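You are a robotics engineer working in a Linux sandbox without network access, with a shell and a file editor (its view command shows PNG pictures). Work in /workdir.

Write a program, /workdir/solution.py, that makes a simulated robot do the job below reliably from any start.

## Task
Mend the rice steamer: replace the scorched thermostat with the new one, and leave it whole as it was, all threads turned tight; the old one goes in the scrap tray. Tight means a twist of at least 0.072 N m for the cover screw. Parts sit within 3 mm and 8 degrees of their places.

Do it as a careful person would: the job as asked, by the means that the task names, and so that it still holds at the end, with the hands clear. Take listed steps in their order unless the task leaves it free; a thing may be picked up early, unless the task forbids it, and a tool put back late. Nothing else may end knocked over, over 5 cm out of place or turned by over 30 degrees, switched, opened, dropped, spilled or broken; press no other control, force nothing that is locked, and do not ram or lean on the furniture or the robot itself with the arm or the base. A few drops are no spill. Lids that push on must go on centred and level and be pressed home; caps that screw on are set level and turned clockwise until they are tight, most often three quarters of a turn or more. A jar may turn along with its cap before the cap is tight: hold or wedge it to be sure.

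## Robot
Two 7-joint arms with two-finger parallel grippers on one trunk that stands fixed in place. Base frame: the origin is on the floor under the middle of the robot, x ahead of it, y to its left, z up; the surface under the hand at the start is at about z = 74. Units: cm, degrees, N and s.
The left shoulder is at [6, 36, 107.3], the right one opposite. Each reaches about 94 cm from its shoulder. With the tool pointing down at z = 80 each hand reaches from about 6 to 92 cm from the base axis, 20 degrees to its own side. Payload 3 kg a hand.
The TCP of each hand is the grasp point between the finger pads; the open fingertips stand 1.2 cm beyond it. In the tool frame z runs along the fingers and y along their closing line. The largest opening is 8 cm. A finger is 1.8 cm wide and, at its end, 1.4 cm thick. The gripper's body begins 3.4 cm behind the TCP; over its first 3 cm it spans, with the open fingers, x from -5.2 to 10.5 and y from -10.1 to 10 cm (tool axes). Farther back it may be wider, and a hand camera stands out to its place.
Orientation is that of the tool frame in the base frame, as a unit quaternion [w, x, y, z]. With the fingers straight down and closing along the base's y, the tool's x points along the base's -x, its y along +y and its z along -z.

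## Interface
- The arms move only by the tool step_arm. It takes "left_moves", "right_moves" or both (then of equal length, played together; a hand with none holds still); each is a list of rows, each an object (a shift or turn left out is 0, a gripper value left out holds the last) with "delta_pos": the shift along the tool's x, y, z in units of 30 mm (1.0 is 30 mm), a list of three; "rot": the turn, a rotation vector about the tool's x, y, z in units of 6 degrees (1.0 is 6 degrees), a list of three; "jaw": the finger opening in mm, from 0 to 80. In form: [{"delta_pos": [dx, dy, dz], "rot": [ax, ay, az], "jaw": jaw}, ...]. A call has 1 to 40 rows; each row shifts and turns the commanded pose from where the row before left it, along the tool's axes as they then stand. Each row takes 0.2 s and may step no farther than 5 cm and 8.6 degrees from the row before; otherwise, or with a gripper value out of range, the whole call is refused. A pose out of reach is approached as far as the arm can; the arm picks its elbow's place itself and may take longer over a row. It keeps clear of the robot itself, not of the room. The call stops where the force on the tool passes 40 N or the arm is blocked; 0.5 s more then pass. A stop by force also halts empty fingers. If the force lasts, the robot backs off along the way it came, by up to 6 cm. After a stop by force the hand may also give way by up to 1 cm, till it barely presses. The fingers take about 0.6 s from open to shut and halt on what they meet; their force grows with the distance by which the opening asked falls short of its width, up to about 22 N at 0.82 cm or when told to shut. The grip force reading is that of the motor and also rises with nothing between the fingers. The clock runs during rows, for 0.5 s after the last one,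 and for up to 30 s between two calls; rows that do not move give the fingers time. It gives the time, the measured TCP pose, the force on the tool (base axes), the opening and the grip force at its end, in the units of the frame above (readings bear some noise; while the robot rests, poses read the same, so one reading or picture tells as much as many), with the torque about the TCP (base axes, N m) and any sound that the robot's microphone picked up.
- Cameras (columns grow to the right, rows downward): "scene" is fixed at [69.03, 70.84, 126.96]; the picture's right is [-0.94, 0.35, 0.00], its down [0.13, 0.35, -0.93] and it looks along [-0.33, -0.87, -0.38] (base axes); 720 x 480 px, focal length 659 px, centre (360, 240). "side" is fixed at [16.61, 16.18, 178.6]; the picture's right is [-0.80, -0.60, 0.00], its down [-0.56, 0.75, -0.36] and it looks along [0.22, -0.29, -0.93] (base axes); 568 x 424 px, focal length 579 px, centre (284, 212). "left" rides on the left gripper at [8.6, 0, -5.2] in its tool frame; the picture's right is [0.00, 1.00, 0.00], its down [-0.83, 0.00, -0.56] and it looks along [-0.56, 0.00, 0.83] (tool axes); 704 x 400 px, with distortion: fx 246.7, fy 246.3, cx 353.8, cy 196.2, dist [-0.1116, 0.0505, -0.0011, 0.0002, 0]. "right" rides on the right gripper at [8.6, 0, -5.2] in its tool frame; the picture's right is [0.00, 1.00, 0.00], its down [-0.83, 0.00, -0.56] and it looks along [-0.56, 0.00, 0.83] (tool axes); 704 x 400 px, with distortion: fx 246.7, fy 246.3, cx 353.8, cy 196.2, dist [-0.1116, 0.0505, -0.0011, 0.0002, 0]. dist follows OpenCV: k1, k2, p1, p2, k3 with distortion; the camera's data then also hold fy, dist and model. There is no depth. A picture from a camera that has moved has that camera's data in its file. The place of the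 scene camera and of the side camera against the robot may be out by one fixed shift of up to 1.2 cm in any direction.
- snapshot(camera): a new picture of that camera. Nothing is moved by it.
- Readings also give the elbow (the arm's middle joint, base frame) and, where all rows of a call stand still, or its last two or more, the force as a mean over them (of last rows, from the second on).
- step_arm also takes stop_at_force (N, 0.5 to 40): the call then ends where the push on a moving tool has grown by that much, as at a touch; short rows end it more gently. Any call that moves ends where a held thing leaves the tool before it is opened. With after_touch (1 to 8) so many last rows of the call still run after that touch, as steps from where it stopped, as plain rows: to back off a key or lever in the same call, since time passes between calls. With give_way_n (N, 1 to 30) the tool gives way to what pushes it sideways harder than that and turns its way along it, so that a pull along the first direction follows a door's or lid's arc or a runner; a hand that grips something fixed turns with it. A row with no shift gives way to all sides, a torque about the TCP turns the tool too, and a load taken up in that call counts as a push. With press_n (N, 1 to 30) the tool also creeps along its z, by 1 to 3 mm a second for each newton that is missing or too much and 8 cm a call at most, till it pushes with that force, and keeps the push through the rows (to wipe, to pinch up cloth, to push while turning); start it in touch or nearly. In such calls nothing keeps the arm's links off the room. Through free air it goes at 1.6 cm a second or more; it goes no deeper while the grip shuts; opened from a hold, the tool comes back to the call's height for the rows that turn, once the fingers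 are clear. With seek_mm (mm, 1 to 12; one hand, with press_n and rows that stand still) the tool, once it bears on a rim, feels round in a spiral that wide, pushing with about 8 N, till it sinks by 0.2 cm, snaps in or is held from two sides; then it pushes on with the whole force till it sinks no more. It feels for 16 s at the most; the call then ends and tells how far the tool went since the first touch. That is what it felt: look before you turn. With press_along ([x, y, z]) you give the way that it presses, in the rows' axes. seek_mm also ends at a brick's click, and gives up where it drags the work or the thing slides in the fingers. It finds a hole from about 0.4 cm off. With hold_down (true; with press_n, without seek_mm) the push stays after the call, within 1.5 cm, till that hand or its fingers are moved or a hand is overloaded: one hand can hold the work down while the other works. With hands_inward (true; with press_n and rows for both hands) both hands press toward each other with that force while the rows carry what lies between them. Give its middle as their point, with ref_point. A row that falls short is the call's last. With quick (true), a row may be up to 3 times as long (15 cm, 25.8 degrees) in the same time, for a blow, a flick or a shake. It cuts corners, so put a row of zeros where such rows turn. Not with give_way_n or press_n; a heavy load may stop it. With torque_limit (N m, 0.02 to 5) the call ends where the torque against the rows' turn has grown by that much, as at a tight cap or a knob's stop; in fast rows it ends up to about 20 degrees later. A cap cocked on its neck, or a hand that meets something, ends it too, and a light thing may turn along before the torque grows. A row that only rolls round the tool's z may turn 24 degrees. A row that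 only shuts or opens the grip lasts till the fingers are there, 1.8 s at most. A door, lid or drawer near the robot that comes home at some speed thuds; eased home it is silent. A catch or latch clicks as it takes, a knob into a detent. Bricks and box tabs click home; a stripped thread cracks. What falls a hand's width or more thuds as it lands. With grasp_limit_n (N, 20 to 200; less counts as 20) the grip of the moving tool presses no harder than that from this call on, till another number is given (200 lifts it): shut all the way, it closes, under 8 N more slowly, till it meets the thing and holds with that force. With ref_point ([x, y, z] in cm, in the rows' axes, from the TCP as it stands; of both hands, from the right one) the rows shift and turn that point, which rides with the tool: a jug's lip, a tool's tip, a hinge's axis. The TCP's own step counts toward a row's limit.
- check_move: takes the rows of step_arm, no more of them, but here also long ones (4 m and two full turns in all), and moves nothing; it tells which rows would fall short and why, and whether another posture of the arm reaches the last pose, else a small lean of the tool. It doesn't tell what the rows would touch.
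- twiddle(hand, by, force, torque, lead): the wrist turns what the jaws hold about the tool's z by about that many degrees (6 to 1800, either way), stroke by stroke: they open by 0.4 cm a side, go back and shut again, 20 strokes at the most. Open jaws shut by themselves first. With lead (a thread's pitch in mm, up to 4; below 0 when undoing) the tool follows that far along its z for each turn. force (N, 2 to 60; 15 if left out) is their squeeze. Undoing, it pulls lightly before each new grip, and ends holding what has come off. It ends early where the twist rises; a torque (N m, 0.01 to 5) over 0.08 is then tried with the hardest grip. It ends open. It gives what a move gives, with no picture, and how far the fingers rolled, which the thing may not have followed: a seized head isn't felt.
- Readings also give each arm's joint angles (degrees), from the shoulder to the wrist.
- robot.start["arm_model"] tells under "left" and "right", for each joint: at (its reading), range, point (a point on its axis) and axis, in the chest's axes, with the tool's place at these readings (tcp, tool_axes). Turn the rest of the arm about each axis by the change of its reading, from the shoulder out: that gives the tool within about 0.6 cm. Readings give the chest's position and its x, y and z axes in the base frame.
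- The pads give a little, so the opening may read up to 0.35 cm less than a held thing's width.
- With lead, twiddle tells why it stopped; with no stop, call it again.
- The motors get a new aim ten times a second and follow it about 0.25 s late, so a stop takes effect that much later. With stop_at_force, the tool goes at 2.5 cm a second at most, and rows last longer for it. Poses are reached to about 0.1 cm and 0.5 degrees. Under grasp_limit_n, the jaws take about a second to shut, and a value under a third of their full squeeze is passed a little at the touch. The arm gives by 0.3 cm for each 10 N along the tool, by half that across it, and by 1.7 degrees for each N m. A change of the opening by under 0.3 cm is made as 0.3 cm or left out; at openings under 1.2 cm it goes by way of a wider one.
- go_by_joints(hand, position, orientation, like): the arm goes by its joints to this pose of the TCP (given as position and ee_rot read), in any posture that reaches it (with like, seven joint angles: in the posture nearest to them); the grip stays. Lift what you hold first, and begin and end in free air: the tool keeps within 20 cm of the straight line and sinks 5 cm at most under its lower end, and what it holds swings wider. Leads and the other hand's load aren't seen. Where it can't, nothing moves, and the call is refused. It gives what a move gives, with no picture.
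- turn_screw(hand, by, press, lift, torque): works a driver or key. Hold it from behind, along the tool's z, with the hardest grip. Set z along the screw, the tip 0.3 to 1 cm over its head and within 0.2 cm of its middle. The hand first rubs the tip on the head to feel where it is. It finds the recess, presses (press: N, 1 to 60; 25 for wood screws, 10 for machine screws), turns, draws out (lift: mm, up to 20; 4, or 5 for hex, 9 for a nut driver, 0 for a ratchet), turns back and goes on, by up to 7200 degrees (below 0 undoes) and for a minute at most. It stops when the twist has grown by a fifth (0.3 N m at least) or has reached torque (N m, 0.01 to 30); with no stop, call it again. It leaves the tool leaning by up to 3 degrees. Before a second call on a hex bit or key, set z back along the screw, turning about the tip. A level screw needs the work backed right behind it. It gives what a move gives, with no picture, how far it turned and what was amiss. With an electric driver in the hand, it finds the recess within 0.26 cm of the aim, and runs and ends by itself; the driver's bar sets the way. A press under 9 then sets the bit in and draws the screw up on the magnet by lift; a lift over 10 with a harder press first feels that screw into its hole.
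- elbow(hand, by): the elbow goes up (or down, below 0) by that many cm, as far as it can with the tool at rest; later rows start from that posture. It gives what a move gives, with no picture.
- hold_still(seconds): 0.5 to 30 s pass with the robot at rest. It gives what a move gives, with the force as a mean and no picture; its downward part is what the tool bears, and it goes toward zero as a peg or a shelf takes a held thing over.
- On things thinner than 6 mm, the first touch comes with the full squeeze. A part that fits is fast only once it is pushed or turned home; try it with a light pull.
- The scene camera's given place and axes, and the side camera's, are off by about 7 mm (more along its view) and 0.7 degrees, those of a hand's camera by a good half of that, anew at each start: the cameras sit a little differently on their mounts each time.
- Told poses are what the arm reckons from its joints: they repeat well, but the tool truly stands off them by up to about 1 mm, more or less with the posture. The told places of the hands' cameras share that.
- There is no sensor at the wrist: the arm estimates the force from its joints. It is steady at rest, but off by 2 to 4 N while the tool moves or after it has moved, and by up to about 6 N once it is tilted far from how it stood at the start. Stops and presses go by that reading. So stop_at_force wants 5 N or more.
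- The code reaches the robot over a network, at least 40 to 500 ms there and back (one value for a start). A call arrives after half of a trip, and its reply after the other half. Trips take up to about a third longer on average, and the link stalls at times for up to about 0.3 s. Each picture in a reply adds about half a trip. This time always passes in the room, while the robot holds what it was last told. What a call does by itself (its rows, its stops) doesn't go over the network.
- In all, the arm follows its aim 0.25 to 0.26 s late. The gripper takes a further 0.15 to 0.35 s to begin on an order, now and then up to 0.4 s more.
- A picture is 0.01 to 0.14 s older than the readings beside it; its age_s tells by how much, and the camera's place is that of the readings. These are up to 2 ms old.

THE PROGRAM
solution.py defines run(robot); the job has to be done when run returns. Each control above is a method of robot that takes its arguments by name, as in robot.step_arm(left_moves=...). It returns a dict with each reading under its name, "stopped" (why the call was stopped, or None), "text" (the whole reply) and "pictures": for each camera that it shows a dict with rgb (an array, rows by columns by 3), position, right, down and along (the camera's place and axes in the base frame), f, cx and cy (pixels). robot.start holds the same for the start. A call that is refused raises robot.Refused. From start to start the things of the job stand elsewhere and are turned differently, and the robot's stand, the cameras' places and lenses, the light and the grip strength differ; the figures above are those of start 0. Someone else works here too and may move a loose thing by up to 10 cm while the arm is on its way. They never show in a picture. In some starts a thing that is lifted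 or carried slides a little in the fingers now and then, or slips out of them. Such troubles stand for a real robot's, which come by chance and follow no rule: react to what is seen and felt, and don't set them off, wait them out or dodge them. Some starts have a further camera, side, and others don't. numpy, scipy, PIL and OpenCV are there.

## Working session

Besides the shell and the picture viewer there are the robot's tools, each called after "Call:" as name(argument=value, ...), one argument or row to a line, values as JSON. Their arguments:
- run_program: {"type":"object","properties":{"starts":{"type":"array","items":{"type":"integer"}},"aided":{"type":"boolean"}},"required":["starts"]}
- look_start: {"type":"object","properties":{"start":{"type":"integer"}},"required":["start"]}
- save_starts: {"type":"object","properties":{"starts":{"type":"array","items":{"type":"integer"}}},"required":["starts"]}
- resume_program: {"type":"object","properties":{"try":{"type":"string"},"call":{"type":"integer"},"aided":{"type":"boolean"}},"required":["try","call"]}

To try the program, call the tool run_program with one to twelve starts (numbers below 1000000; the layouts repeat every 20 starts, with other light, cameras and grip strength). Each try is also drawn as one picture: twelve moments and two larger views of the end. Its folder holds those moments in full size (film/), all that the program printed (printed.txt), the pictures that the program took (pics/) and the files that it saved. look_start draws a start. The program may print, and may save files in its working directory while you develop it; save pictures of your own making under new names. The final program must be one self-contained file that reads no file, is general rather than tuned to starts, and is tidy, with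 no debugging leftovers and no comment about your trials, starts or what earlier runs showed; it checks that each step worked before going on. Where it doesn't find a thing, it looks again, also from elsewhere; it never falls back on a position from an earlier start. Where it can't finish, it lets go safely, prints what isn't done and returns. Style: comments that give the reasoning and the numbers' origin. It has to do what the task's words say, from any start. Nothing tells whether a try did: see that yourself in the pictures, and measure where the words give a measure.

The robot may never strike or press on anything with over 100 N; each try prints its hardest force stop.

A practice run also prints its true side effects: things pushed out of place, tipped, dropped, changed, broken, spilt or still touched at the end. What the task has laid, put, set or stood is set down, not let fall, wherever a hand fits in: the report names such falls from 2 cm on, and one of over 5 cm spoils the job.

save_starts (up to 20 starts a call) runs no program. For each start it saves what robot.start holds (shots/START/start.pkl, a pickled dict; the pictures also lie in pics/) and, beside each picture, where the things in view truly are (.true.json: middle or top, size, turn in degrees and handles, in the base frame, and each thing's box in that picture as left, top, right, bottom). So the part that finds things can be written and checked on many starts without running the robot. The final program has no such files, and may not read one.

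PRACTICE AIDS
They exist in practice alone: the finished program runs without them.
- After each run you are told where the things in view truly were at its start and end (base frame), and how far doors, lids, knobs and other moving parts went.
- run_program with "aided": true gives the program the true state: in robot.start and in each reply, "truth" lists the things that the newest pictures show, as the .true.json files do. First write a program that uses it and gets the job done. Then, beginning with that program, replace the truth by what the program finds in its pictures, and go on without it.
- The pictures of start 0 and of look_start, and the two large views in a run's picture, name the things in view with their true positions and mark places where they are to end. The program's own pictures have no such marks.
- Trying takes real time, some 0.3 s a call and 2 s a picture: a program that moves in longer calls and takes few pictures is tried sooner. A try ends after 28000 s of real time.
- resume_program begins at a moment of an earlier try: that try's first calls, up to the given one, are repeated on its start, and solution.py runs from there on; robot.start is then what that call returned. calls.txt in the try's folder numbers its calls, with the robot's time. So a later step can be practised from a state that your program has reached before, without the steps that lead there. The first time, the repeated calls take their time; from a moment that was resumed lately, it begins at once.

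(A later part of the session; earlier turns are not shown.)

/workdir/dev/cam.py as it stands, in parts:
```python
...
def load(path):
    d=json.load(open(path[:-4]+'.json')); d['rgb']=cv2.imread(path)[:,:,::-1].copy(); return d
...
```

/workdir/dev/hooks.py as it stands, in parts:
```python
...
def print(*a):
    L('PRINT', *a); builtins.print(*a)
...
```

Call:
run_program(
  starts=[228,239,240,241,242,243,244,245,246,247,248,249],
  aided=true,
)

```text
start 228: the program ran to its end; ended at 1339 s after 781 calls; force stops 0; side effects: none; picture: runs/062_start228/film.png
truly, at the start (base frame, cm): new thermostat middle [59.1, -5.9, 77.1], turned 124.0 degrees; rice steamer bottom cover middle [52.8, 13.5, 90.7], turned -90.0 degrees; cover screw middle [52.8, 21.1, 89.9], turned -90.0 degrees; cover screw middle [52.8, 5.9, 89.9], turned -90.0 degrees; scrap top [42.8, -12.0, 75.6], turned -90.0 degrees; upturned rice steamer middle [51.7, 13.5, 82.9], turned -90.0 degrees; rice steamer leaflet middle [85.0, -13.8, 87.3], turned -90.0 degrees; rice steamer job board middle [49.8, 13.5, 75.1], turned -90.0 degrees; stubby screwdriver middle [36.8, 5.0, 76.8], turned -90.0 degrees; scrap tray middle [42.8, -12.0, 76.6], turned -90.0 degrees
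truly, at the end (base frame, cm): new thermostat middle [53.0, 13.6, 87.1], turned 140.0 degrees; rice steamer bottom cover middle [53.1, 13.6, 90.7], turned -90.0 degrees; cover screw middle [53.1, 21.2, 89.9], turned 173.0 degrees; cover screw middle [53.1, 6.0, 89.9], turned 163.0 degrees; scorched thermostat middle [43.1, -12.0, 77.5], turned -90.0 degrees; scrap top [42.8, -12.0, 75.6], turned -90.0 degrees; scrap tray middle [42.8, -12.0, 76.6], turned -90.0 degrees; upturned rice steamer middle [52.0, 13.6, 82.9], turned -90.0 degrees; rice steamer leaflet middle [85.0, -13.8, 87.3], turned -90.0 degrees; rice steamer job board middle [49.9, 13.5, 75.1], turned -90.0 degrees
The steamer is mended.

start 239: the program ran to its end; ended at 1278 s after 721 calls; force stops 0; side effects: none; picture: runs/062_start239/film.png
truly, at the start (base frame, cm): new thermostat middle [55.7, -6.3, 77.1], turned -14.0 degrees; rice steamer bottom cover middle [47.8, 13.5, 90.7], turned -90.0 degrees; cover screw middle [47.8, 21.1, 89.9], turned -90.0 degrees; cover screw middle [47.8, 5.9, 89.9], turned -90.0 degrees; scrap top [37.8, -12.0, 75.6], turned -90.0 degrees; rice steamer leaflet middle [80.4, -8.7, 87.3], turned -90.0 degrees; upturned rice steamer middle [46.7, 13.5, 82.9], turned -90.0 degrees; scrap tray middle [37.8, -12.0, 76.6], turned -90.0 degrees; rice steamer job board middle [44.8, 13.5, 75.1], turned -90.0 degrees; stubby screwdriver middle [31.8, 5.0, 76.8], turned -90.0 degrees
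truly, at the end (base frame, cm): new thermostat middle [48.0, 13.5, 87.1], turned -17.0 degrees; rice steamer bottom cover middle [48.0, 13.5, 90.7], turned -90.0 degrees; cover screw middle [48.0, 5.9, 89.9], turned -87.0 degrees; scorched thermostat middle [38.0, -12.0, 77.5], turned -89.0 degrees; scrap top [37.8, -12.0, 75.6], turned -90.0 degrees; scrap tray middle [37.8, -12.0, 76.6], turned -90.0 degrees; upturned rice steamer middle [46.9, 13.5, 82.9], turned -90.0 degrees; rice steamer leaflet middle [80.4, -8.7, 87.3], turned -90.0 degrees; rice steamer job board middle [44.8, 13.5, 75.1], turned -90.0 degrees
The steamer is mended.

start 240: the program ran to its end; ended at 191 s after 128 calls; force stops 0; side effects: none; picture: runs/062_start240/film.png
truly, at the start (base frame, cm): new thermostat middle [55.3, -11.5, 77.1], turned 156.0 degrees; rice steamer bottom cover middle [47.8, 8.5, 90.7], turned -90.0 degrees; cover screw middle [47.8, 16.1, 89.9], turned -90.0 degrees; cover screw middle [47.8, 0.9, 89.9], turned -90.0 degrees; scrap top [37.8, -17.0, 75.6], turned -90.0 degrees; upturned rice steamer middle [46.7, 8.5, 82.9], turned -90.0 degrees; rice steamer leaflet middle [75.1, -21.4, 87.3], turned -86.0 degrees; rice steamer job board middle [44.8, 8.5, 75.1], turned -90.0 degrees; stubby screwdriver middle [31.8, 0.0, 76.8], turned -90.0 degrees
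truly, at the end (base frame, cm): new thermostat middle [55.3, -11.5, 77.1], turned 156.0 degrees; rice steamer bottom cover middle [47.8, 8.5, 90.7], turned -90.0 degrees; cover screw middle [47.8, 16.1, 89.9], turned -90.0 degrees; cover screw middle [47.8, 0.9, 89.9], turned -90.0 degrees; scrap top [37.8, -17.0, 75.6], turned -90.0 degrees; rice steamer leaflet middle [75.1, -21.4, 87.3], turned -86.0 degrees; scrap tray middle [37.8, -17.0, 76.6], turned -90.0 degrees; stubby screwdriver middle [30.0, -10.9, 76.8], turned -112.0 degrees; upturned rice steamer middle [46.8, 8.5, 82.9], turned -90.0 degrees
Trying again: the screwdriver slipped out of the fingers.
Trying again: the right hand was stopped on its way.
Trying again: the right hand was stopped on its way.
Trying again: the right hand was stopped on its way.
Trying again: the right hand was stopped on its way.
Trying again: the right hand was stopped on its way.
Trying again: the right hand was stopped on its way.
Stopped: the right hand was stopped on its way. Not done: undo the first screw; undo the second screw; lay the screwdriver down; take off the cover; take out the lever; take out the spring; put the old thermostat in the tray; seat the new thermostat; put back the spring; put back the lever; put back the cover; tighten the first screw; tighten the second screw; put back the screwdriver.

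start 241: the program ran to its end; ended at 1439 s after 748 calls; force stops 0; side effects: none; picture: runs/062_start241/film.png
truly, at the start (base frame, cm): new thermostat middle [61.1, -8.1, 77.1], turned 111.0 degrees; rice steamer bottom cover middle [57.8, 8.5, 90.7], turned -90.0 degrees; cover screw middle [57.8, 16.1, 89.9], turned -90.0 degrees; cover screw middle [57.8, 0.9, 89.9], turned -90.0 degrees; scrap top [47.8, -17.0, 75.6], turned -90.0 degrees; rice steamer leaflet middle [88.4, -17.3, 87.3], turned -95.0 degrees; scrap tray middle [47.8, -17.0, 76.6], turned -90.0 degrees; upturned rice steamer middle [56.7, 8.5, 82.9], turned -90.0 degrees
truly, at the end (base frame, cm): new thermostat middle [58.1, 8.3, 87.1], turned 33.0 degrees; rice steamer bottom cover middle [58.0, 8.4, 90.7], turned -90.0 degrees; cover screw middle [58.1, 15.9, 89.9], turned -97.0 degrees; cover screw middle [58.0, 0.7, 89.9], turned -111.0 degrees; scorched thermostat middle [48.1, -17.1, 77.5], turned -90.0 degrees; scrap top [47.8, -17.0, 75.6], turned -90.0 degrees; scrap tray middle [47.8, -17.0, 76.6], turned -90.0 degrees; rice steamer leaflet middle [88.4, -17.3, 87.3], turned -95.0 degrees; upturned rice steamer middle [57.0, 8.3, 82.9], turned -90.0 degrees; stubby screwdriver middle [42.1, 0.2, 76.8], turned -90.0 degrees
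The steamer is mended.

start 242: the program ran to its end; ended at 1261 s after 723 calls; force stops 1, the hardest at 40 N; side effects: none; picture: runs/062_start242/film.png
truly, at the start (base frame, cm): new thermostat middle [57.2, -5.2, 77.1], turned 92.0 degrees; rice steamer bottom cover middle [47.8, 13.5, 90.7], turned -90.0 degrees; cover screw middle [47.8, 21.1, 89.9], turned -90.0 degrees; cover screw middle [47.8, 5.9, 89.9], turned -90.0 degrees; scrap top [37.8, -12.0, 75.6], turned -90.0 degrees; rice steamer leaflet middle [79.6, -13.9, 87.3], turned -99.0 degrees; upturned rice steamer middle [46.7, 13.5, 82.9], turned -90.0 degrees; scrap tray middle [37.8, -12.0, 76.6], turned -90.0 degrees
truly, at the end (base frame, cm): new thermostat middle [48.0, 13.4, 87.1], turned 92.0 degrees; rice steamer bottom cover middle [48.0, 13.3, 90.7], turned -90.0 degrees; cover screw middle [48.0, 5.8, 89.9], turned -124.0 degrees; scorched thermostat middle [38.2, -12.0, 77.5], turned -90.0 degrees; scrap top [37.8, -12.0, 75.6], turned -90.0 degrees; rice steamer leaflet middle [79.6, -13.9, 87.3], turned -99.0 degrees; scrap tray middle [37.8, -12.0, 76.6], turned -90.0 degrees; upturned rice steamer middle [46.9, 13.4, 82.9], turned -90.0 degrees; rice steamer job board middle [44.9, 13.5, 75.1], turned -90.0 degrees
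Trying again: the cover slipped out of the fingers.
The steamer is mended.

start 243: the program ran to its end; ended at 1462 s after 798 calls; force stops 0; side effects: none; picture: runs/062_start243/film.png
truly, at the start (base frame, cm): new thermostat middle [66.2, -14.9, 77.1], turned 36.0 degrees; rice steamer bottom cover middle [57.8, 3.5, 90.7], turned -90.0 degrees; cover screw middle [57.8, 11.1, 89.9], turned -90.0 degrees; cover screw middle [57.8, -4.1, 89.9], turned -90.0 degrees; scrap top [47.8, -22.0, 75.6], turned -90.0 degrees; scrap tray middle [47.8, -22.0, 76.6], turned -90.0 degrees; upturned rice steamer middle [56.7, 3.5, 82.9], turned -90.0 degrees; rice steamer leaflet middle [85.5, -24.0, 87.3], turned -94.0 degrees
truly, at the end (base frame, cm): new thermostat middle [57.9, 3.5, 87.1], turned 52.0 degrees; rice steamer bottom cover middle [57.9, 3.4, 90.7], turned -91.0 degrees; cover screw middle [58.0, 11.1, 89.9], turned -132.0 degrees; cover screw middle [57.9, -4.1, 89.9], turned -169.0 degrees; scorched thermostat middle [48.0, -21.8, 77.5], turned -89.0 degrees; scrap top [47.8, -22.0, 75.6], turned -90.0 degrees; scrap tray middle [47.8, -22.0, 76.6], turned -90.0 degrees; rice steamer leaflet middle [85.5, -24.0, 87.3], turned -94.0 degrees; stubby screwdriver middle [41.8, -4.5, 76.8], turned -90.0 degrees; upturned rice steamer middle [56.9, 3.5, 82.9], turned -90.0 degrees; rice steamer job board middle [54.8, 3.5, 75.1], turned -90.0 degrees
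Trying again: the screwdriver slipped out of the fingers.
The steamer is mended.

start 244: the program ran to its end; ended at 1225 s after 691 calls; force stops 0; side effects: none; picture: runs/062_start244/film.png
truly, at the start (base frame, cm): new thermostat middle [69.1, -6.9, 77.1], turned 45.0 degrees; rice steamer bottom cover middle [57.8, 13.5, 90.7], turned -90.0 degrees; cover screw middle [57.8, 21.1, 89.9], turned -90.0 degrees; cover screw middle [57.8, 5.9, 89.9], turned -90.0 degrees; scrap top [47.8, -12.0, 75.6], turned -90.0 degrees; scrap tray middle [47.8, -12.0, 76.6], turned -90.0 degrees; rice steamer leaflet middle [84.0, -11.9, 87.3], turned -92.0 degrees; upturned rice steamer middle [56.7, 13.5, 82.9], turned -90.0 degrees; rice steamer job board middle [54.8, 13.5, 75.1], turned -90.0 degrees; stubby screwdriver middle [41.8, 5.0, 76.8], turned -90.0 degrees
truly, at the end (base frame, cm): rice steamer bottom cover middle [57.9, 13.3, 90.7], turned -90.0 degrees; cover screw middle [57.9, 20.9, 89.9], turned -105.0 degrees; cover screw middle [57.9, 5.7, 89.9], turned -118.0 degrees; scorched thermostat middle [48.1, -11.9, 77.5], turned -90.0 degrees; scrap top [47.8, -12.0, 75.6], turned -90.0 degrees; scrap tray middle [47.8, -12.0, 76.6], turned -90.0 degrees; upturned rice steamer middle [56.8, 13.3, 82.9], turned -90.0 degrees; rice steamer leaflet middle [84.0, -11.9, 87.3], turned -92.0 degrees; rice steamer job board middle [54.8, 13.5, 75.1], turned -90.0 degrees
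The steamer is mended.

start 245: the program ran to its end; ended at 1260 s after 684 calls; force stops 0; side effects: none; picture: runs/062_start245/film.png
truly, at the start (base frame, cm): new thermostat middle [59.2, -11.9, 77.1], turned -19.0 degrees; rice steamer bottom cover middle [52.8, 8.5, 90.7], turned -90.0 degrees; cover screw middle [52.8, 16.1, 89.9], turned -90.0 degrees; cover screw middle [52.8, 0.9, 89.9], turned -90.0 degrees; scrap top [42.8, -17.0, 75.6], turned -90.0 degrees; upturned rice steamer middle [51.7, 8.5, 82.9], turned -90.0 degrees; scrap tray middle [42.8, -17.0, 76.6], turned -90.0 degrees; rice steamer job board middle [49.8, 8.5, 75.1], turned -90.0 degrees; rice steamer leaflet middle [85.7, -18.5, 87.3], turned -82.0 degrees
truly, at the end (base frame, cm): new thermostat middle [52.9, 8.5, 87.1], turned -5.0 degrees; rice steamer bottom cover middle [52.9, 8.4, 90.7], turned -91.0 degrees; cover screw middle [53.0, 16.0, 89.9], turned -94.0 degrees; cover screw middle [52.9, 0.8, 89.9], turned -78.0 degrees; scorched thermostat middle [43.1, -16.9, 77.5], turned -89.0 degrees; scrap top [42.8, -17.0, 75.6], turned -90.0 degrees; scrap tray middle [42.8, -17.0, 76.6], turned -90.0 degrees; rice steamer leaflet middle [85.7, -18.5, 87.3], turned -82.0 degrees; upturned rice steamer middle [51.9, 8.4, 82.9], turned -90.0 degrees
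The steamer is mended.

start 246: the program ran to its end; ended at 1327 s after 679 calls; force stops 1, the hardest at 40 N; side effects: none; picture: runs/062_start246/film.png
truly, at the start (base frame, cm): new thermostat middle [69.5, -6.5, 77.1], turned -108.0 degrees; rice steamer bottom cover middle [57.8, 13.5, 90.7], turned -90.0 degrees; cover screw middle [57.8, 21.1, 89.9], turned -90.0 degrees; cover screw middle [57.8, 5.9, 89.9], turned -90.0 degrees; scrap top [47.8, -12.0, 75.6], turned -90.0 degrees; scrap tray middle [47.8, -12.0, 76.6], turned -90.0 degrees; rice steamer leaflet middle [89.0, -15.5, 87.3], turned -99.0 degrees; upturned rice steamer middle [56.7, 13.5, 82.9], turned -90.0 degrees; stubby screwdriver middle [41.8, 5.0, 76.8], turned -90.0 degrees; rice steamer job board middle [54.8, 13.5, 75.1], turned -90.0 degrees
truly, at the end (base frame, cm): new thermostat middle [58.0, 13.6, 87.1], turned -108.0 degrees; rice steamer bottom cover middle [58.1, 13.5, 90.7], turned -91.0 degrees; cover screw middle [58.1, 21.1, 89.9], turned -134.0 degrees; cover screw middle [58.0, 5.9, 89.9], turned -123.0 degrees; scorched thermostat middle [48.0, -11.8, 77.5], turned -90.0 degrees; scrap top [47.8, -12.0, 75.6], turned -90.0 degrees; scrap tray middle [47.8, -12.0, 76.6], turned -90.0 degrees; upturned rice steamer middle [57.0, 13.5, 82.9], turned -90.0 degrees; rice steamer job board middle [54.9, 13.5, 75.1], turned -90.0 degrees; rice steamer leaflet middle [89.0, -15.5, 87.3], turned -99.0 degrees
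The steamer is mended.

start 247: the program ran to its end; ended at 1216 s after 697 calls; force stops 0; side effects: none; picture: runs/062_start247/film.png
truly, at the start (base frame, cm): new thermostat middle [68.7, -3.4, 77.1], turned -47.0 degrees; rice steamer bottom cover middle [57.8, 13.5, 90.7], turned -90.0 degrees; cover screw middle [57.8, 21.1, 89.9], turned -90.0 degrees; scrap top [53.1, -10.9, 75.6], turned 82.0 degrees; scrap tray middle [53.1, -10.9, 76.6], turned 82.0 degrees; upturned rice steamer middle [56.7, 13.5, 82.9], turned -90.0 degrees; stubby screwdriver middle [41.8, 5.0, 76.8], turned -90.0 degrees
truly, at the end (base frame, cm): new thermostat middle [57.9, 13.3, 87.1], turned -47.0 degrees; rice steamer bottom cover middle [57.9, 13.2, 90.7], turned -90.0 degrees; cover screw middle [57.9, 20.9, 89.9], turned 167.0 degrees; cover screw middle [58.0, 5.7, 89.9], turned -130.0 degrees; scorched thermostat middle [53.4, -10.9, 77.5], turned -84.0 degrees; scrap top [53.1, -10.9, 75.6], turned 82.0 degrees; scrap tray middle [53.1, -10.9, 76.6], turned 82.0 degrees; upturned rice steamer middle [56.9, 13.3, 82.9], turned -90.0 degrees; rice steamer job board middle [54.8, 13.5, 75.1], turned -90.0 degrees; rice steamer leaflet middle [89.1, -14.5, 87.3], turned -88.0 degrees
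The steamer is mended.

start 248: the program ran to its end; ended at 787 s after 489 calls; force stops 0; side effects: none; picture: runs/062_start248/film.png
truly, at the start (base frame, cm): new thermostat middle [59.1, -5.9, 77.1], turned 124.0 degrees; rice steamer bottom cover middle [52.8, 13.5, 90.7], turned -90.0 degrees; cover screw middle [52.8, 21.1, 89.9], turned -90.0 degrees; cover screw middle [52.8, 5.9, 89.9], turned -90.0 degrees; scrap top [42.8, -12.0, 75.6], turned -90.0 degrees; scrap tray middle [42.8, -12.0, 76.6], turned -90.0 degrees; upturned rice steamer middle [51.7, 13.5, 82.9], turned -90.0 degrees; stubby screwdriver middle [36.8, 5.0, 76.8], turned -90.0 degrees; rice steamer leaflet middle [85.0, -13.9, 87.3], turned -90.0 degrees; rice steamer job board middle [49.8, 13.5, 75.1], turned -90.0 degrees
truly, at the end (base frame, cm): new thermostat middle [59.1, -5.9, 77.1], turned 124.0 degrees; thermostat spring middle [41.8, 39.6, 75.8], turned -90.0 degrees; switch lever middle [55.8, -18.4, 75.8], turned -90.0 degrees; rice steamer bottom cover middle [55.3, 36.9, 77.1], turned -90.0 degrees; scorched thermostat middle [53.4, 10.0, 88.0], turned -87.0 degrees; scrap top [42.8, -12.0, 75.6], turned -90.0 degrees; scrap tray middle [42.8, -12.0, 76.6], turned -90.0 degrees; upturned rice steamer middle [51.9, 13.5, 82.9], turned -90.0 degrees; rice steamer leaflet middle [85.0, -13.9, 87.3], turned -90.0 degrees; rice steamer job board middle [49.8, 13.5, 75.1], turned -90.0 degrees
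Trying again: the old thermostat slipped out of the fingers.
Trying again: the right hand was stopped on its way.
Trying again: the right hand was stopped on its way.
Trying again: the right hand was stopped on its way.
Trying again: the right hand was stopped on its way.
Trying again: the right hand was stopped on its way.
Trying again: the right hand was stopped on its way.
Stopped: the right hand was stopped on its way. Not done: put the old thermostat in the tray; seat the new thermostat; put back the spring; put back the lever; put back the cover; tighten the first screw; tighten the second screw; put back the screwdriver.

start 249: the program ran to its end; ended at 1213 s after 709 calls; force stops 0; side effects: none; picture: runs/062_start249/film.png
truly, at the start (base frame, cm): new thermostat middle [58.8, -5.0, 77.1], turned 168.0 degrees; rice steamer bottom cover middle [47.8, 13.5, 90.7], turned -90.0 degrees; cover screw middle [47.8, 21.1, 89.9], turned -90.0 degrees; cover screw middle [47.8, 5.9, 89.9], turned -90.0 degrees; scrap top [37.8, -12.0, 75.6], turned -90.0 degrees; rice steamer leaflet middle [79.3, -10.0, 87.3], turned -105.0 degrees; scrap tray middle [37.8, -12.0, 76.6], turned -90.0 degrees; upturned rice steamer middle [46.7, 13.5, 82.9], turned -90.0 degrees
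truly, at the end (base frame, cm): new thermostat middle [48.0, 13.5, 87.1], turned 169.0 degrees; rice steamer bottom cover middle [48.0, 13.4, 90.7], turned -91.0 degrees; cover screw middle [48.1, 21.1, 89.9], turned -121.0 degrees; cover screw middle [48.0, 5.9, 89.9], turned 145.0 degrees; scorched thermostat middle [37.9, -11.9, 77.5], turned -89.0 degrees; scrap top [37.8, -12.0, 75.6], turned -90.0 degrees; scrap tray middle [37.8, -12.0, 76.6], turned -90.0 degrees; rice steamer leaflet middle [79.3, -10.0, 87.3], turned -105.0 degrees; upturned rice steamer middle [47.0, 13.5, 82.9], turned -90.0 degrees; rice steamer job board middle [44.9, 13.5, 75.1], turned -90.0 degrees
The steamer is mended.
```

```bash
cd /workdir; awk '/slipped/{f=1} f' runs/062_start240/log.txt | cut -c1-330 | head -70; grep -B6 "slipped" runs/062_start240/log.txt | cut -c1-300
```

```text
  134 PRINT Trying again: the screwdriver slipped out of the fingers.
  136     r recover/overlook/travel n10 [31.67 -2.9  27.02] y-1.8 F [0.4 0.8 0.2] Tz -0.07 gap 0.0 J[ 27 -23  24] J7 38.9 E[ -1 -35 139]    
  139     r overlook/travel/move n6 [37.83 -4.61 28.03] y0.2 F [ 1.5  0.7 -0.9] Tz -0.02 gap 0.0 J[22 -4 16] J7 31.3 E[ 11 -32 139]    
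  139    LOOK v022_r_undo_recover drift 0.081
  139   MATCH screwdriver 5 [ 28.13 -15.18   0.76] y-112.7 l7.0 +0.45 driver [30.0, -10.9, 76.8] y-112.0 t0
  142     r recover/overlook/travel n4 [37.82 -4.6  28.04] y0.0 F [ 1.4  0.2 -0.3] Tz -0.02 gap 0.0 J[22 -3 17] J7 31.7 E[ 11 -32 139]    
  143     r overlook/travel/move n5 [ 40.69 -13.73  27.88] y-0.1 F [ 2.7  1.3 -0.4] Tz -0.04 gap 0.0 J[16 -8 11] J7 22.0 E[  9 -33 140]    
  143    LOOK v023_r_undo_recover drift 0.062
  143   MATCH screwdriver 5 [ 28.18 -15.16   0.74] y-112.8 l7.0 +0.46 driver [30.0, -10.9, 76.8] y-112.0 t0
  146     r recover/overlook/travel n4 [ 40.69 -13.71  27.89] y-0.1 F [ 2.6  1.4 -0.4] Tz -0.04 gap 0.0 J[16 -8 11] J7 22.0 E[  9 -33 140]    
  148     r overlook/travel/move n7 [40.67  4.39 28.04] y-0.2 F [ 1.3 -0.1 -0.7] Tz -0.13 gap 0.0 J[25 10 19] J7 39.7 E[ 17 -28 137]    
  148    LOOK v024_r_undo_recover drift 0.055
  148   MATCH screwdriver 5 [ 28.17 -15.07   0.81] y-113.1 l7.0 +0.44 driver [30.0, -10.9, 76.8] y-112.0 t0
  150     r recover/overlook/travel n4 [40.66  4.39 28.04] y0.4 F [ 1.4  0.6 -0.8] Tz -0.09 gap 0.0 J[25 11 19] J7 39.3 E[ 17 -28 137]    
  152     r overlook/travel/move n5 [46.76 -4.71 27.96] y-0.2 F [ 1.1 -0.6 -0.7] Tz -0.12 gap 0.0 J[19  9 14] J7 29.9 E[ 18 -30 137]    
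  152    LOOK v025_r_undo_recover drift 0.060
  152   MATCH screwdriver 5 [ 28.21 -15.15   0.77] y-112.5 l7.0 +0.46 driver [30.0, -10.9, 76.8] y-112.0 t0
  155     r recover/overlook/travel n4 [46.75 -4.68 27.97] y-0.2 F [ 1.2 -0.6 -0.7] Tz -0.12 gap 0.0 J[19  9 14] J7 29.9 E[ 18 -30 137]    
  157     r overlook/travel/move n8 [25.8  -4.78 27.9 ] y0.2 F [ 1.6  0.4 -1.5] Tz -0.03 gap 0.0 J[ 26 -20  21] J7 34.6 E[  2 -35 140]    
  157    LOOK v026_r_undo_recover drift 0.056
  157   MATCH screwdriver 5 [ 28.15 -15.1    0.77] y-112.6 l7.0 +0.40 driver [30.0, -10.9, 76.8] y-112.0 t0
  160     r recover/overlook/travel n4 [25.82 -4.78 27.9 ] y0.2 F [ 1.6  0.3 -1.5] Tz -0.04 gap 0.0 J[ 26 -20  21] J7 34.6 E[  2 -35 140]    
  161     r overlook/travel/move n6 [ 34.12 -15.21  28.06] y-0.2 F [ 1.3  1.3 -0.5] Tz 0.01 gap 0.0 J[ 18 -19  11] J7 22.1 E[  3 -35 140]    
  161    LOOK v027_r_undo_spot drift 0.045
  161   SPOT screwdriver [ 28.2  -15.09   0.75] y-112.8 l7.0 moved 0.07 [0.92] 0.1s driver [30.0, -10.9, 76.8] y-112.0 t0
  163     r fetch_driver/pick/jaws n2 [ 34.12 -15.2   28.06] y-0.1 F [ 1.4  1.2 -0.4] Tz 0.0 gap 2.6 J[ 18 -19  11] J7 22.1 E[  3 -35 140]    
  165     r pick/hover/travel n7 [ 34.12 -15.16  28.03] y74.3 F [0.1 0.4 0.1] Tz 0.02 gap 2.6 J[ 27 -19   3] J7 -48.6 E[  4 -37 140]    
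  168     r hover/travel/move n8 [ 29.09 -13.93  22.27] y67.3 F [-0.6  0.5 -1.3] Tz -0.08 gap 2.6 J[-10 -71  58] J7 -79.8 E[-21 -24 122]    
  169    UNWIND right [ -9.5 -70.7  57.6 173.6  81.5  69.6 -79.8] [ -7.9 -68.4  56.2 173.7  80.3  67.1 -79.3] [ 29.07 -13.93  22.28] None
  171     r hover/travel/move n6 [ 29.15 -13.78  21.11] y67.3 F [-1.6  1.3  0.1] Tz -0.1 gap 2.6 J[-17 -82  66] J7 -81.5 E[-21 -20 115]    
  171 PRINT Trying again: the right hand was stopped on its way.
  172     r fetch_driver/pick/jaws n2 [ 29.14 -13.77  21.11] y67.3 F [-1.6  1.3  0.2] Tz -0.1 gap 2.6 J[-17 -82  66] J7 -81.5 E[-21 -20 115]    
  173     r pick/hover/travel n4 [ 29.14 -13.77  21.11] y67.3 F [-1.6  1.4  0.2] Tz -0.1 gap 2.6 J[-17 -82  66] J7 -81.5 E[-21 -20 115]    
  173     r hover/travel/move n6 [ 29.27 -13.66  20.59] y67.3 F [0.4 0.4 0.7] Tz 0.03 gap 2.6 J[-15 -78  66] J7 -81.9 E[-21 -21 117]    
  173 PRINT Trying again: the right hand was stopped on its way.
  174     r fetch_driver/pick/jaws n2 [ 29.26 -13.66  20.6 ] y67.3 F [0.4 0.5 0.8] Tz 0.03 gap 2.6 J[-15 -78  66] J7 -81.9 E[-21 -21 117]    
  176     r pick/hover/travel n4 [ 29.31 -13.58  20.61] y67.3 F [-0.5 -0.2  0.2] Tz 0.02 gap 2.6 J[-15 -78  66] J7 -82.0 E[-21 -21 117]    
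  176     r hover/travel/move n6 [ 29.43 -13.56  20.11] y67.3 F [ 0.5 -0.2  0.3] Tz -0.02 gap 2.6 J[-14 -74  66] J7 -82.5 E[-21 -22 120]    
  176 PRINT Trying again: the right hand was stopped on its way.
  177     r fetch_driver/pick/jaws n2 [ 29.42 -13.56  20.11] y67.3 F [ 0.4 -0.1  0.4] Tz -0.03 gap 2.6 J[-14 -74  66] J7 -82.5 E[-21 -22 120]    
  178     r pick/hover/travel n4 [ 29.41 -13.57  20.12] y67.4 F [-0.6 -0.7  0.2] Tz -0.05 gap 2.6 J[-14 -73  66] J7 -82.7 E[-21 -22 120]    
  179     r hover/travel/move n6 [ 29.57 -13.5   19.34] y67.4 F [-0.3  0.1 -0.9] Tz -0.05 gap 2.6 J[-12 -67  65] J7 -83.7 E[-20 -23 123]    
  179 PRINT Trying again: the right hand was stopped on its way.
  180     r fetch_driver/pick/jaws n2 [ 29.54 -13.49  19.35] y67.4 F [ 0.1  0.  -0.4] Tz -0.04 gap 2.6 J[-12 -67  65] J7 -83.7 E[-20 -23 123]    
  181     r pick/hover/travel n4 [ 29.54 -13.49  19.35] y67.2 F [ 0.   0.  -0.4] Tz -0.04 gap 2.6 J[-12 -67  65] J7 -83.7 E[-20 -23 123]    
  181 PRINT Trying again: the right hand was stopped on its way.
  182     r fetch_driver/pick/jaws n2 [ 29.54 -13.49  19.35] y67.2 F [ 0.   0.  -0.4] Tz -0.04 gap 2.6 J[-12 -67  65] J7 -83.7 E[-20 -23 123]    
  183     r pick/hover/travel n4 [ 29.51 -13.4   19.33] y67.1 F [ 0.  -0.6  0. ] Tz -0.03 gap 2.6 J[-12 -68  66] J7 -83.1 E[-20 -23 123]    
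  183 PRINT Trying again: the right hand was stopped on its way.
  184     r fetch_driver/pick/jaws n2 [ 29.53 -13.39  19.34] y67.1 F [-0.6 -0.4  0.1] Tz -0.13 gap 2.6 J[-12 -68  66] J7 -83.1 E[-20 -23 123]    
  185     r pick/hover/travel n4 [ 29.53 -13.39  19.34] y67.1 F [-0.5 -0.4  0.1] Tz -0.12 gap 2.6 J[-12 -68  66] J7 -83.1 E[-20 -23 123]    
  185 PRINT Stopped: the right hand was stopped on its way. Not done: undo the first screw; undo the second screw; lay the screwdriver down; take off the cover; take out the lever; take out the spring; put the old thermostat in the tray; seat the new thermostat; put back the spring; put back the lever; put back the cover; tighte
  185 STEP clear ['left'] floors 75.3 75.23
  185 STEP clear ['right'] floors 75.3 75.23
  187     r clear/park/travel n5 [ 29.53 -13.45  26.99] y67.1 F [-0.5  0.   0.3] Tz -0.27 gap 2.6 J[-11 -74  50] J7 -76.1 E[-21 -24 121]    
  189    UNWIND right [-11.  -73.9  50.  169.9  73.4  74.4 -76.1] [ 23.6 -52.3  20.7 173.7  45.2  42.5 -58.1] [ 29.55 -13.46  26.96] None
  191     r park/travel/move n10 [ 54.89 -31.07  27.97] y67.2 F [-0.4 -0.6 -1. ] Tz -0.2 gap 2.6 J[-6 -7 12] J7 -62.9 E[ 10 -35 140]    
  191 END elbow -21.41
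  127     r lift/grasp/move n8 [31.81 -2.81  1.39] y89.7 F [ 1.3 -0.8  1.2] Tz 0.07 gap 2.56 J[42 22 11] J7 -53.9 E[ 19 -22 134]    
  128     r grasp/close/jaws n2 [31.81 -2.81  1.4 ] y89.7 F [ 1.  -0.9  1.1] Tz 0.06 gap 0.52 J[42 22 11] J7 -53.9 E[ 19 -22 134]    
  129     r lift/grasp/close n1 [31.81 -2.81  1.4 ] y89.7 F [ 1.  -0.8  1.1] Tz 0.07 gap 0.52 J[42 22 11] J7 -53.9 E[ 19 -22 134]    
  131     r fetch_driver/pick/lift n5 [31.85 -2.82  2.2 ] y89.7 F [ 0.   0.2 -2. ] Tz -0.25 gap 0.52 J[42 20 11] J7 -53.6 E[ 19 -22 134]    
  132     r pick/lift/move n5 [31.77 -2.85  4.43] y89.7 F [ 0.5  0.  -2.1] Tz -0.29 gap 0.52 J[43 15 11] J7 -52.7 E[ 17 -24 136]    
  134     r fetch_driver/hand_over/travel n9 [31.75 -2.87 18.81] y89.6 F [-0.7  0.7 -0.3] Tz -0.17 gap 0.0 J[ 42 -12  10] J7 -47.8 E[  6 -34 140]   STOP in row 4 the held thing left the tool; the commanded pose is now the measured  
  134 PRINT Trying again: the screwdriver slipped out of the fingers.
```

```bash
cd /workdir && grep -B6 "slipped" runs/062_start248/log.txt | cut -c1-300; awk '/slipped/{f=1} f' runs/062_start248/log.txt | cut -c1-330 | head -80
```

```text
  590     r grasp/close/jaws n2 [52.91 13.62 12.36] y0.3 F [-0.6 -4.6  0.9] Tz -0.09 gap 3.84 J[34 38 14] J7 53.1 E[ 26 -20 128]    
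  592     r grasp/close/jaws n2 [52.95 13.59 12.37] y0.5 F [-1.9 -5.4  0.7] Tz -0.06 gap 3.65 J[34 37 14] J7 53.1 E[ 26 -20 128]    
  592     r lift/grasp/close n1 [52.92 13.59 12.37] y0.5 F [ 0.1 -2.1  0.1] Tz -0.02 gap 3.65 J[34 37 14] J7 53.0 E[ 26 -20 128]    
  594     r scrap_old/pick/lift n5 [52.93 13.58 13.17] y0.5 F [ 0.7 -1.3 -3.1] Tz -0.11 gap 3.65 J[34 36 15] J7 52.9 E[ 26 -20 128]  scorch [53.0, 13.5, 87.9] y-89.0 t0  
  595     r pick/lift/move n5 [52.87 13.61 15.31] y0.5 F [ 0.8 -1.2 -3.7] Tz -0.03 gap 3.65 J[34 34 15] J7 52.6 E[ 25 -21 129]  scorch [52.9, 13.6, 90.1] y-89.0 t0  
  597     r scrap_old/hover/travel n5 [52.93 13.62 22.1 ] y0.0 F [ 1.8 -0.7 -1.1] Tz 0.0 gap 0.0 J[34 30 16] J7 52.1 E[ 24 -22 131]   STOP in row 4 the held thing left the tool; the commanded pose is now the measured  
  597 PRINT Trying again: the old thermostat slipped out of the fingers.
  597 PRINT Trying again: the old thermostat slipped out of the fingers.
  598     r recover/overlook/travel n5 [52.91 13.63 26.99] y0.0 F [ 0.3 -0.6 -2.8] Tz 0.05 gap 0.0 J[33 27 16] J7 51.4 E[ 23 -22 132]    
  600     r overlook/travel/move n6 [58.46 13.7  27.93] y0.3 F [ 0.6 -2.1 -1.1] Tz -0.02 gap 0.0 J[34 63 17] J7 44.5 E[ 31 -16 115]    
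  600    UNWIND right [ 34.4  63.1  17.2  24.7   0.4 109.6  44.5] [ 33.1  60.3  18.8  30.1  -0.5 107.4  44.7] [58.41 13.61 27.95] None
  600    LOOK v053_r_scrap-old_recover drift 0.051
  600   MATCH old thermostat 3 [37.64  7.11  0.4 ] y0.0 l0.0 -0.25 scorch [53.4, 10.0, 88.0] y-87.0 t11
  600   MATCH old thermostat 3 [53.36 10.   10.  ] y0.0 l0.0 +0.18 scorch [53.4, 10.0, 88.0] y-87.0 t11
  600   MATCH old thermostat 2 [63.79 44.74  0.4 ] y49.6 l0.0 -0.17 scorch [53.4, 10.0, 88.0] y-87.0 t11
  600   MATCH old thermostat 2 [52.88 11.24 10.2 ] y-70.3 l0.0 -0.11 scorch [53.4, 10.0, 88.0] y-87.0 t11
  606     r recover/overlook/travel n4 [58.42 13.61 27.93] y-0.4 F [ 0.1 -0.3 -2.2] Tz 0.01 gap 0.0 J[33 60 19] J7 45.2 E[ 31 -17 117]    
  609     r overlook/travel/move n5 [61.94  4.61 27.96] y0.0 F [ 0.7 -1.1 -1.7] Tz -0.02 gap 0.0 J[22 49 18] J7 37.3 E[ 32 -23 122]    
  609    LOOK v054_r_scrap-old_recover drift 0.055
  609   MATCH old thermostat 3 [53.05 26.41  0.4 ] y0.0 l0.0 -0.24 scorch [53.4, 10.0, 88.0] y-87.0 t11
  609   MATCH old thermostat 3 [53.18 10.36 10.  ] y0.0 l0.0 +0.40 scorch [53.4, 10.0, 88.0] y-87.0 t11
  609   MATCH old thermostat 2 [64.16 43.86  0.4 ] y88.7 l0.0 -0.11 scorch [53.4, 10.0, 88.0] y-87.0 t11
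  609   MATCH old thermostat 2 [53.14 10.66 10.2 ] y-75.8 l0.0 -0.21 scorch [53.4, 10.0, 88.0] y-87.0 t11
  615     r recover/overlook/travel n4 [61.95  4.6  27.96] y0.0 F [ 0.7 -1.1 -1.7] Tz -0.01 gap 0.0 J[22 49 18] J7 37.3 E[ 32 -23 122]    
  617     r overlook/travel/move n7 [61.91  7.59 27.93] y0.0 F [ 1.5 -1.4 -1.4] Tz -0.14 gap 0.0 J[28 62 17] J7 39.6 E[ 33 -19 115]    
  617    LOOK v055_r_scrap-old_recover drift 0.046
  617   MATCH old thermostat 3 [53.05 25.52  0.4 ] y0.0 l0.0 -0.23 scorch [53.4, 10.0, 88.0] y-87.0 t11
  617   MATCH old thermostat 3 [53.17 10.24 10.  ] y0.0 l0.0 +0.40 scorch [53.4, 10.0, 88.0] y-87.0 t11
  617   MATCH old thermostat 2 [64.15 44.16  0.4 ] y87.6 l0.0 -0.15 scorch [53.4, 10.0, 88.0] y-87.0 t11
  617   MATCH old thermostat 2 [52.86 10.5  10.2 ] y-31.1 l0.0 -0.22 scorch [53.4, 10.0, 88.0] y-87.0 t11
  623     r recover/overlook/travel n4 [61.91  7.55 27.93] y0.0 F [ 1.6 -1.5 -1.3] Tz -0.15 gap 0.0 J[28 62 17] J7 39.6 E[ 33 -19 115]    
  625     r overlook/travel/move n5 [61.91  7.55 27.93] y0.0 F [ 1.6 -1.5 -1.3] Tz -0.15 gap 0.0 J[28 62 17] J7 39.6 E[ 33 -19 115]    
  625    LOOK v056_r_scrap-old_recover drift 0.053
  625   MATCH old thermostat 3 [53.05 25.57  0.4 ] y0.0 l0.0 -0.24 scorch [53.4, 10.0, 88.0] y-87.0 t11
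  625   MATCH old thermostat 3 [53.17 10.24 10.  ] y0.0 l0.0 +0.40 scorch [53.4, 10.0, 88.0] y-87.0 t11
  625   MATCH old thermostat 2 [64.14 44.21  0.4 ] y89.0 l0.0 -0.17 scorch [53.4, 10.0, 88.0] y-87.0 t11
  625   MATCH old thermostat 2 [52.83 10.51 10.2 ] y-32.4 l0.0 -0.19 scorch [53.4, 10.0, 88.0] y-87.0 t11
  631     r recover/overlook/travel n4 [61.91  7.55 27.93] y0.0 F [ 1.6 -1.5 -1.3] Tz -0.16 gap 0.0 J[28 62 17] J7 39.6 E[ 33 -19 115]    
  634     r overlook/travel/move n7 [46.89 13.66 27.94] y0.1 F [ 1.3 -1.6 -2.1] Tz 0.02 gap 0.0 J[33 31 16] J7 45.6 E[ 24 -22 130]    
  634    LOOK v057_r_scrap-old_recover drift 0.075
  634   MATCH old thermostat 3 [57.29  9.07  0.4 ] y0.0 l0.0 -0.20 scorch [53.4, 10.0, 88.0] y-87.0 t11
  634   MATCH old thermostat 3 [52.85 13.67 10.  ] y0.0 l0.0 -0.18 scorch [53.4, 10.0, 88.0] y-87.0 t11
  634   MATCH old thermostat 2 [62.8  44.79  0.4 ] y44.6 l0.0 -0.04 scorch [53.4, 10.0, 88.0] y-87.0 t11
  634   MATCH old thermostat 2 [52.72 10.21 10.2 ] y28.0 l0.0 -0.06 scorch [53.4, 10.0, 88.0] y-87.0 t11
  641     r recover/overlook/travel n4 [46.9  13.65 27.93] y0.1 F [ 1.2 -1.6 -2.1] Tz 0.02 gap 0.0 J[33 31 16] J7 45.6 E[ 24 -22 130]    
  644     r overlook/travel/move n6 [59.15 10.39 27.98] y-0.1 F [ 0.2 -0.6 -1. ] Tz -0.01 gap 0.0 J[31 54 12] J7 40.8 E[ 31 -19 120]    
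  644    LOOK v058_r_scrap-old_spot drift 0.038
  644   SPOT old thermostat [53.29 10.13 10.  ] y0.0 l0.0 moved 0.25 [0.88] 0.0s scorch [53.4, 10.0, 88.0] y-87.0 t11
  646     r scrap_old/pick/jaws n2 [59.14 10.4  28.  ] y-0.1 F [ 0.2 -0.5 -1. ] Tz -0.01 gap 4.85 J[31 53 12] J7 40.8 E[ 31 -19 120]    
  647     r pick/hover/travel n4 [59.14 10.4  28.  ] y-0.1 F [ 0.2 -0.5 -1. ] Tz 0.0 gap 4.85 J[31 53 12] J7 40.8 E[ 31 -19 120]    
  650     r hover/travel/move n6 [53.35 10.11 22.  ] y-0.2 F [ 1.  -0.7 -0.8] Tz 0.05 gap 4.85 J[36 25  9] J7 47.5 E[ 22 -23 132]    
  651     r hover/travel/move n4 [53.27 10.18 17.87] y0.2 F [ 1.7 -1.6  0. ] Tz 0.03 gap 4.85 J[36 28  9] J7 47.3 E[ 23 -22 131]    
  651    LOOK v059_r_scrap-old_spot drift 0.029
  651   MISS old thermostat [53.29 10.13 10.  ] y0.0 l0.0 moved 0.00 [0.33, 0.48, 0.33, 0.34, 0.18, 0.48, 0.19, 0.31, 0.16, 0.13, 0.11] 0.2s scorch [53.4, 10.0, 88.0] y-87.0 t11
  653     r find/overlook/travel n6 [53.27 10.1  27.02] y0.2 F [ 1.1 -1.3 -1.9] Tz -0.17 gap 4.85 J[36 22 10] J7 46.5 E[ 21 -24 134]    
  655     r overlook/travel/move n6 [59.27 10.15 28.02] y-0.0 F [ 1.  -1.2 -2.5] Tz 0.0 gap 4.85 J[31 53 12] J7 40.4 E[ 31 -19 120]    
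  655    LOOK v060_r_scrap-old_spot drift 0.064
  655   SPOT old thermostat [53.28 10.14 10.  ] y0.0 l0.0 moved 0.01 [0.88] 0.0s scorch [53.4, 10.0, 88.0] y-87.0 t11
  657     r pick/hover/travel n4 [59.28 10.15 28.01] y-0.0 F [ 1.  -1.3 -2.6] Tz -0.01 gap 4.85 J[31 53 12] J7 40.4 E[ 31 -19 120]    
  660     r hover/travel/move n6 [53.29 10.15 21.99] y-0.3 F [ 0.2 -1.2 -1.8] Tz 0.04 gap 4.85 J[37 25  8] J7 47.0 E[ 22 -23 132]    
  661     r hover/travel/move n4 [53.3  10.13 17.88] y0.1 F [ 1.  -0.7 -0.8] Tz 0.05 gap 4.85 J[37 28  8] J7 47.2 E[ 23 -22 131]    
  663     r lift/grasp/move n3 [53.32 10.13 15.78] y0.1 F [ 0.9 -0.3 -0.1] Tz 0.0 gap 4.85 J[38 30  8] J7 47.9 E[ 24 -21 131]   STOP in row 2 the force on the tool changed by as much as was asked; the commanded  
  664     r lift/grasp/jaws n2 [53.34 10.12 15.79] y0.1 F [ 0.6 -0.4 -0.4] Tz -0.02 gap 4.85 J[37 30  8] J7 47.8 E[ 24 -21 131]    
  666     r lift/grasp/move n4 [53.26 10.12 17.82] y0.1 F [ 1.  -1.  -1.9] Tz -0.1 gap 4.85 J[37 28  8] J7 47.3 E[ 23 -22 131]    
  666 PRINT Trying again: the right hand was stopped on its way.
  667     r scrap_old/pick/jaws n2 [53.26 10.12 17.81] y0.1 F [ 1.  -0.9 -1.9] Tz -0.09 gap 4.85 J[37 28  8] J7 47.3 E[ 23 -22 131]    
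  668     r pick/hover/travel n4 [53.3 10.2 17.9] y0.1 F [ 1.1 -1.3 -1.5] Tz -0.02 gap 4.85 J[37 28  8] J7 47.3 E[ 23 -22 131]    
  668    LOOK v061_r_scrap-old_spot drift 0.028
  668   MISS old thermostat [53.28 10.14 10.  ] y0.0 l0.0 moved 0.00 [0.31, 0.5, 0.17, 0.33, 0.19, 0.49, 0.2, 0.22, 0.28, 0.13, 0.1] 0.2s scorch [53.4, 10.0, 88.0] y-87.0 t11
  670     r find/overlook/travel n6 [53.33 10.19 27.06] y0.1 F [ 1.3 -1.1 -0.7] Tz 0.01 gap 4.85 J[37 22  9] J7 46.5 E[ 21 -23 133]    
  672     r overlook/travel/move n6 [59.23 10.09 27.91] y-0.1 F [ 0.6 -1.1 -2.4] Tz -0.16 gap 4.85 J[31 52 11] J7 40.2 E[ 31 -19 120]    
  672    LOOK v062_r_scrap-old_spot drift 0.049
  672   SPOT old thermostat [53.3  10.15 10.  ] y0.0 l0.0 moved 0.02 [0.89] 0.0s scorch [53.4, 10.0, 88.0] y-87.0 t11
  674     r pick/hover/travel n4 [59.23 10.08 27.92] y-0.2 F [ 0.5 -1.2 -2.4] Tz -0.17 gap 4.85 J[31 52 11] J7 40.3 E[ 31 -19 120]    
  677     r hover/travel/move n6 [53.35 10.19 22.  ] y0.2 F [ 2.4 -0.4 -0.6] Tz -0.1 gap 4.85 J[37 25  8] J7 46.6 E[ 22 -22 132]    
  678     r hover/travel/move n4 [53.22 10.04 17.95] y0.2 F [ 0.8  0.1 -0.5] Tz -0.04 gap 4.85 J[38 28  8] J7 46.9 E[ 23 -22 131]    
  680     r lift/grasp/move n3 [53.2  10.17 15.74] y-0.2 F [ 0.6 -0.2  0. ] Tz 0.0 gap 4.85 J[38 30  7] J7 48.0 E[ 23 -21 130]   STOP in row 2 the force on the tool changed by as much as was asked; the commanded  
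  681     r lift/grasp/jaws n2 [53.22 10.16 15.75] y-0.2 F [ 0.9 -0.2 -0.6] Tz 0.0 gap 4.85 J[38 30  7] J7 47.9 E[ 23 -21 130]    
  683     r lift/grasp/move n4 [53.23 10.   17.96] y0.3 F [ 2.3 -2.6 -1.4] Tz -0.06 gap 4.85 J[37 28  8] J7 46.6 E[ 23 -22 131]    
  683 PRINT Trying again: the right hand was stopped on its way.
  684     r scrap_old/pick/jaws n2 [53.24 10.   17.94] y0.3 F [ 2.4 -2.6 -1.4] Tz -0.07 gap 4.85 J[37 28  8] J7 46.6 E[ 23 -22 131]    
  685     r pick/hover/travel n4 [53.32 10.16 17.97] y-0.1 F [ 2.4 -2.5 -2.2] Tz -0.06 gap 4.85 J[38 28  8] J7 47.3 E[ 23 -22 131]    
  685    LOOK v063_r_scrap-old_spot drift 0.035
  685   MISS old thermostat [53.3  10.15 10.  ] y0.0 l0.0 moved 0.00 [0.5, 0.48, 0.3, 0.18, 0.14, 0.5, 0.2, 0.3, 0.13, 0.13, 0.11] 0.2s scorch [53.4, 10.0, 88.0] y-87.0 t11
  687     r find/overlook/travel n6 [53.35 10.19 26.99] y-0.1 F [ 1.3 -2.2 -2.8] Tz -0.06 gap 4.85 J[37 22  8] J7 46.6 E[ 21 -23 134]    
  689     r overlook/travel/move n6 [59.24 10.17 28.03] y0.1 F [ 1.4 -0.4 -1.4] Tz -0.03 gap 4.85 J[32 53 10] J7 40.1 E[ 31 -19 120]    
  689    LOOK v064_r_scrap-old_spot drift 0.050
```

```bash
cd /workdir && ls dev | tr '\n' ' '; python3 - <<'E'
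import pickle,glob,numpy as np
np.set_printoptions(precision=2,suppress=True,linewidth=200)
s=pickle.load(open(sorted(glob.glob('shots/*/start.pkl'))[0],'rb'))
m=s['arm_model']['right']
for k,v in m.items(): print(k,np.array(v))
E
```

```text
brief.py calall.py cam.py crop.py e2.py eng.py final.py fk.py hooks.py lib0.py mkstate.py mont.py mounts.pkl p41.py p42.py pk.py skel.py st.py sub.py t1.py t_228.py t_228b.py t_aim.py t_bat.py t_drv.py t_drv2.py t_enter.py t_f1.py t_fine.py t_fits.py t_fits2.py t_hand.py t_hand2.py t_leaf.py t_leaf2.py t_old.py t_old2.py t_old3.py t_old4.py t_over.py t_rec.py t_ring.py t_room.py t_room2.py t_room3.py t_room4.py t_room5.py t_room6.py t_side.py t_side2.py t_sp.py t_sp2.py t_sp3.py t_stray.py turns.py wind.py wind2.py x1.py x10.py x11.py x12.py x13.py x14.py x2.py x3.py x4.py x5.py x6.py x7.py x8.py x9.py at [ 14.78  -5.92   5.53 114.67   0.6   71.25  20.11]
range [[-164.  164.]
 [ -99.   99.]
 [-164.  164.]
 [   6.  174.]
 [-164.  164.]
 [ -33.  179.]
 [-209.  119.]]
point [[  6.   -36.     0.  ]
 [  6.   -36.     0.  ]
 [  2.85 -36.83  31.43]
 [ 10.54 -33.98  32.28]
 [ 47.15 -20.5   27.73]
 [ 47.15 -20.5   27.73]
 [ 55.41 -17.47  17.02]]
axis [[ 0.    0.    1.  ]
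 [-0.26  0.97  0.  ]
 [-0.1  -0.03  0.99]
 [-0.35  0.94 -0.01]
 [ 0.89  0.33 -0.32]
 [-0.34  0.94  0.  ]
 [-0.   -0.   -1.  ]]
slides [False False False False False False False]
tcp [ 55.41 -17.48   7.02]
tool_axes [[-1.  0.  0.]
 [ 0.  1. -0.]
 [-0. -0. -1.]]
```

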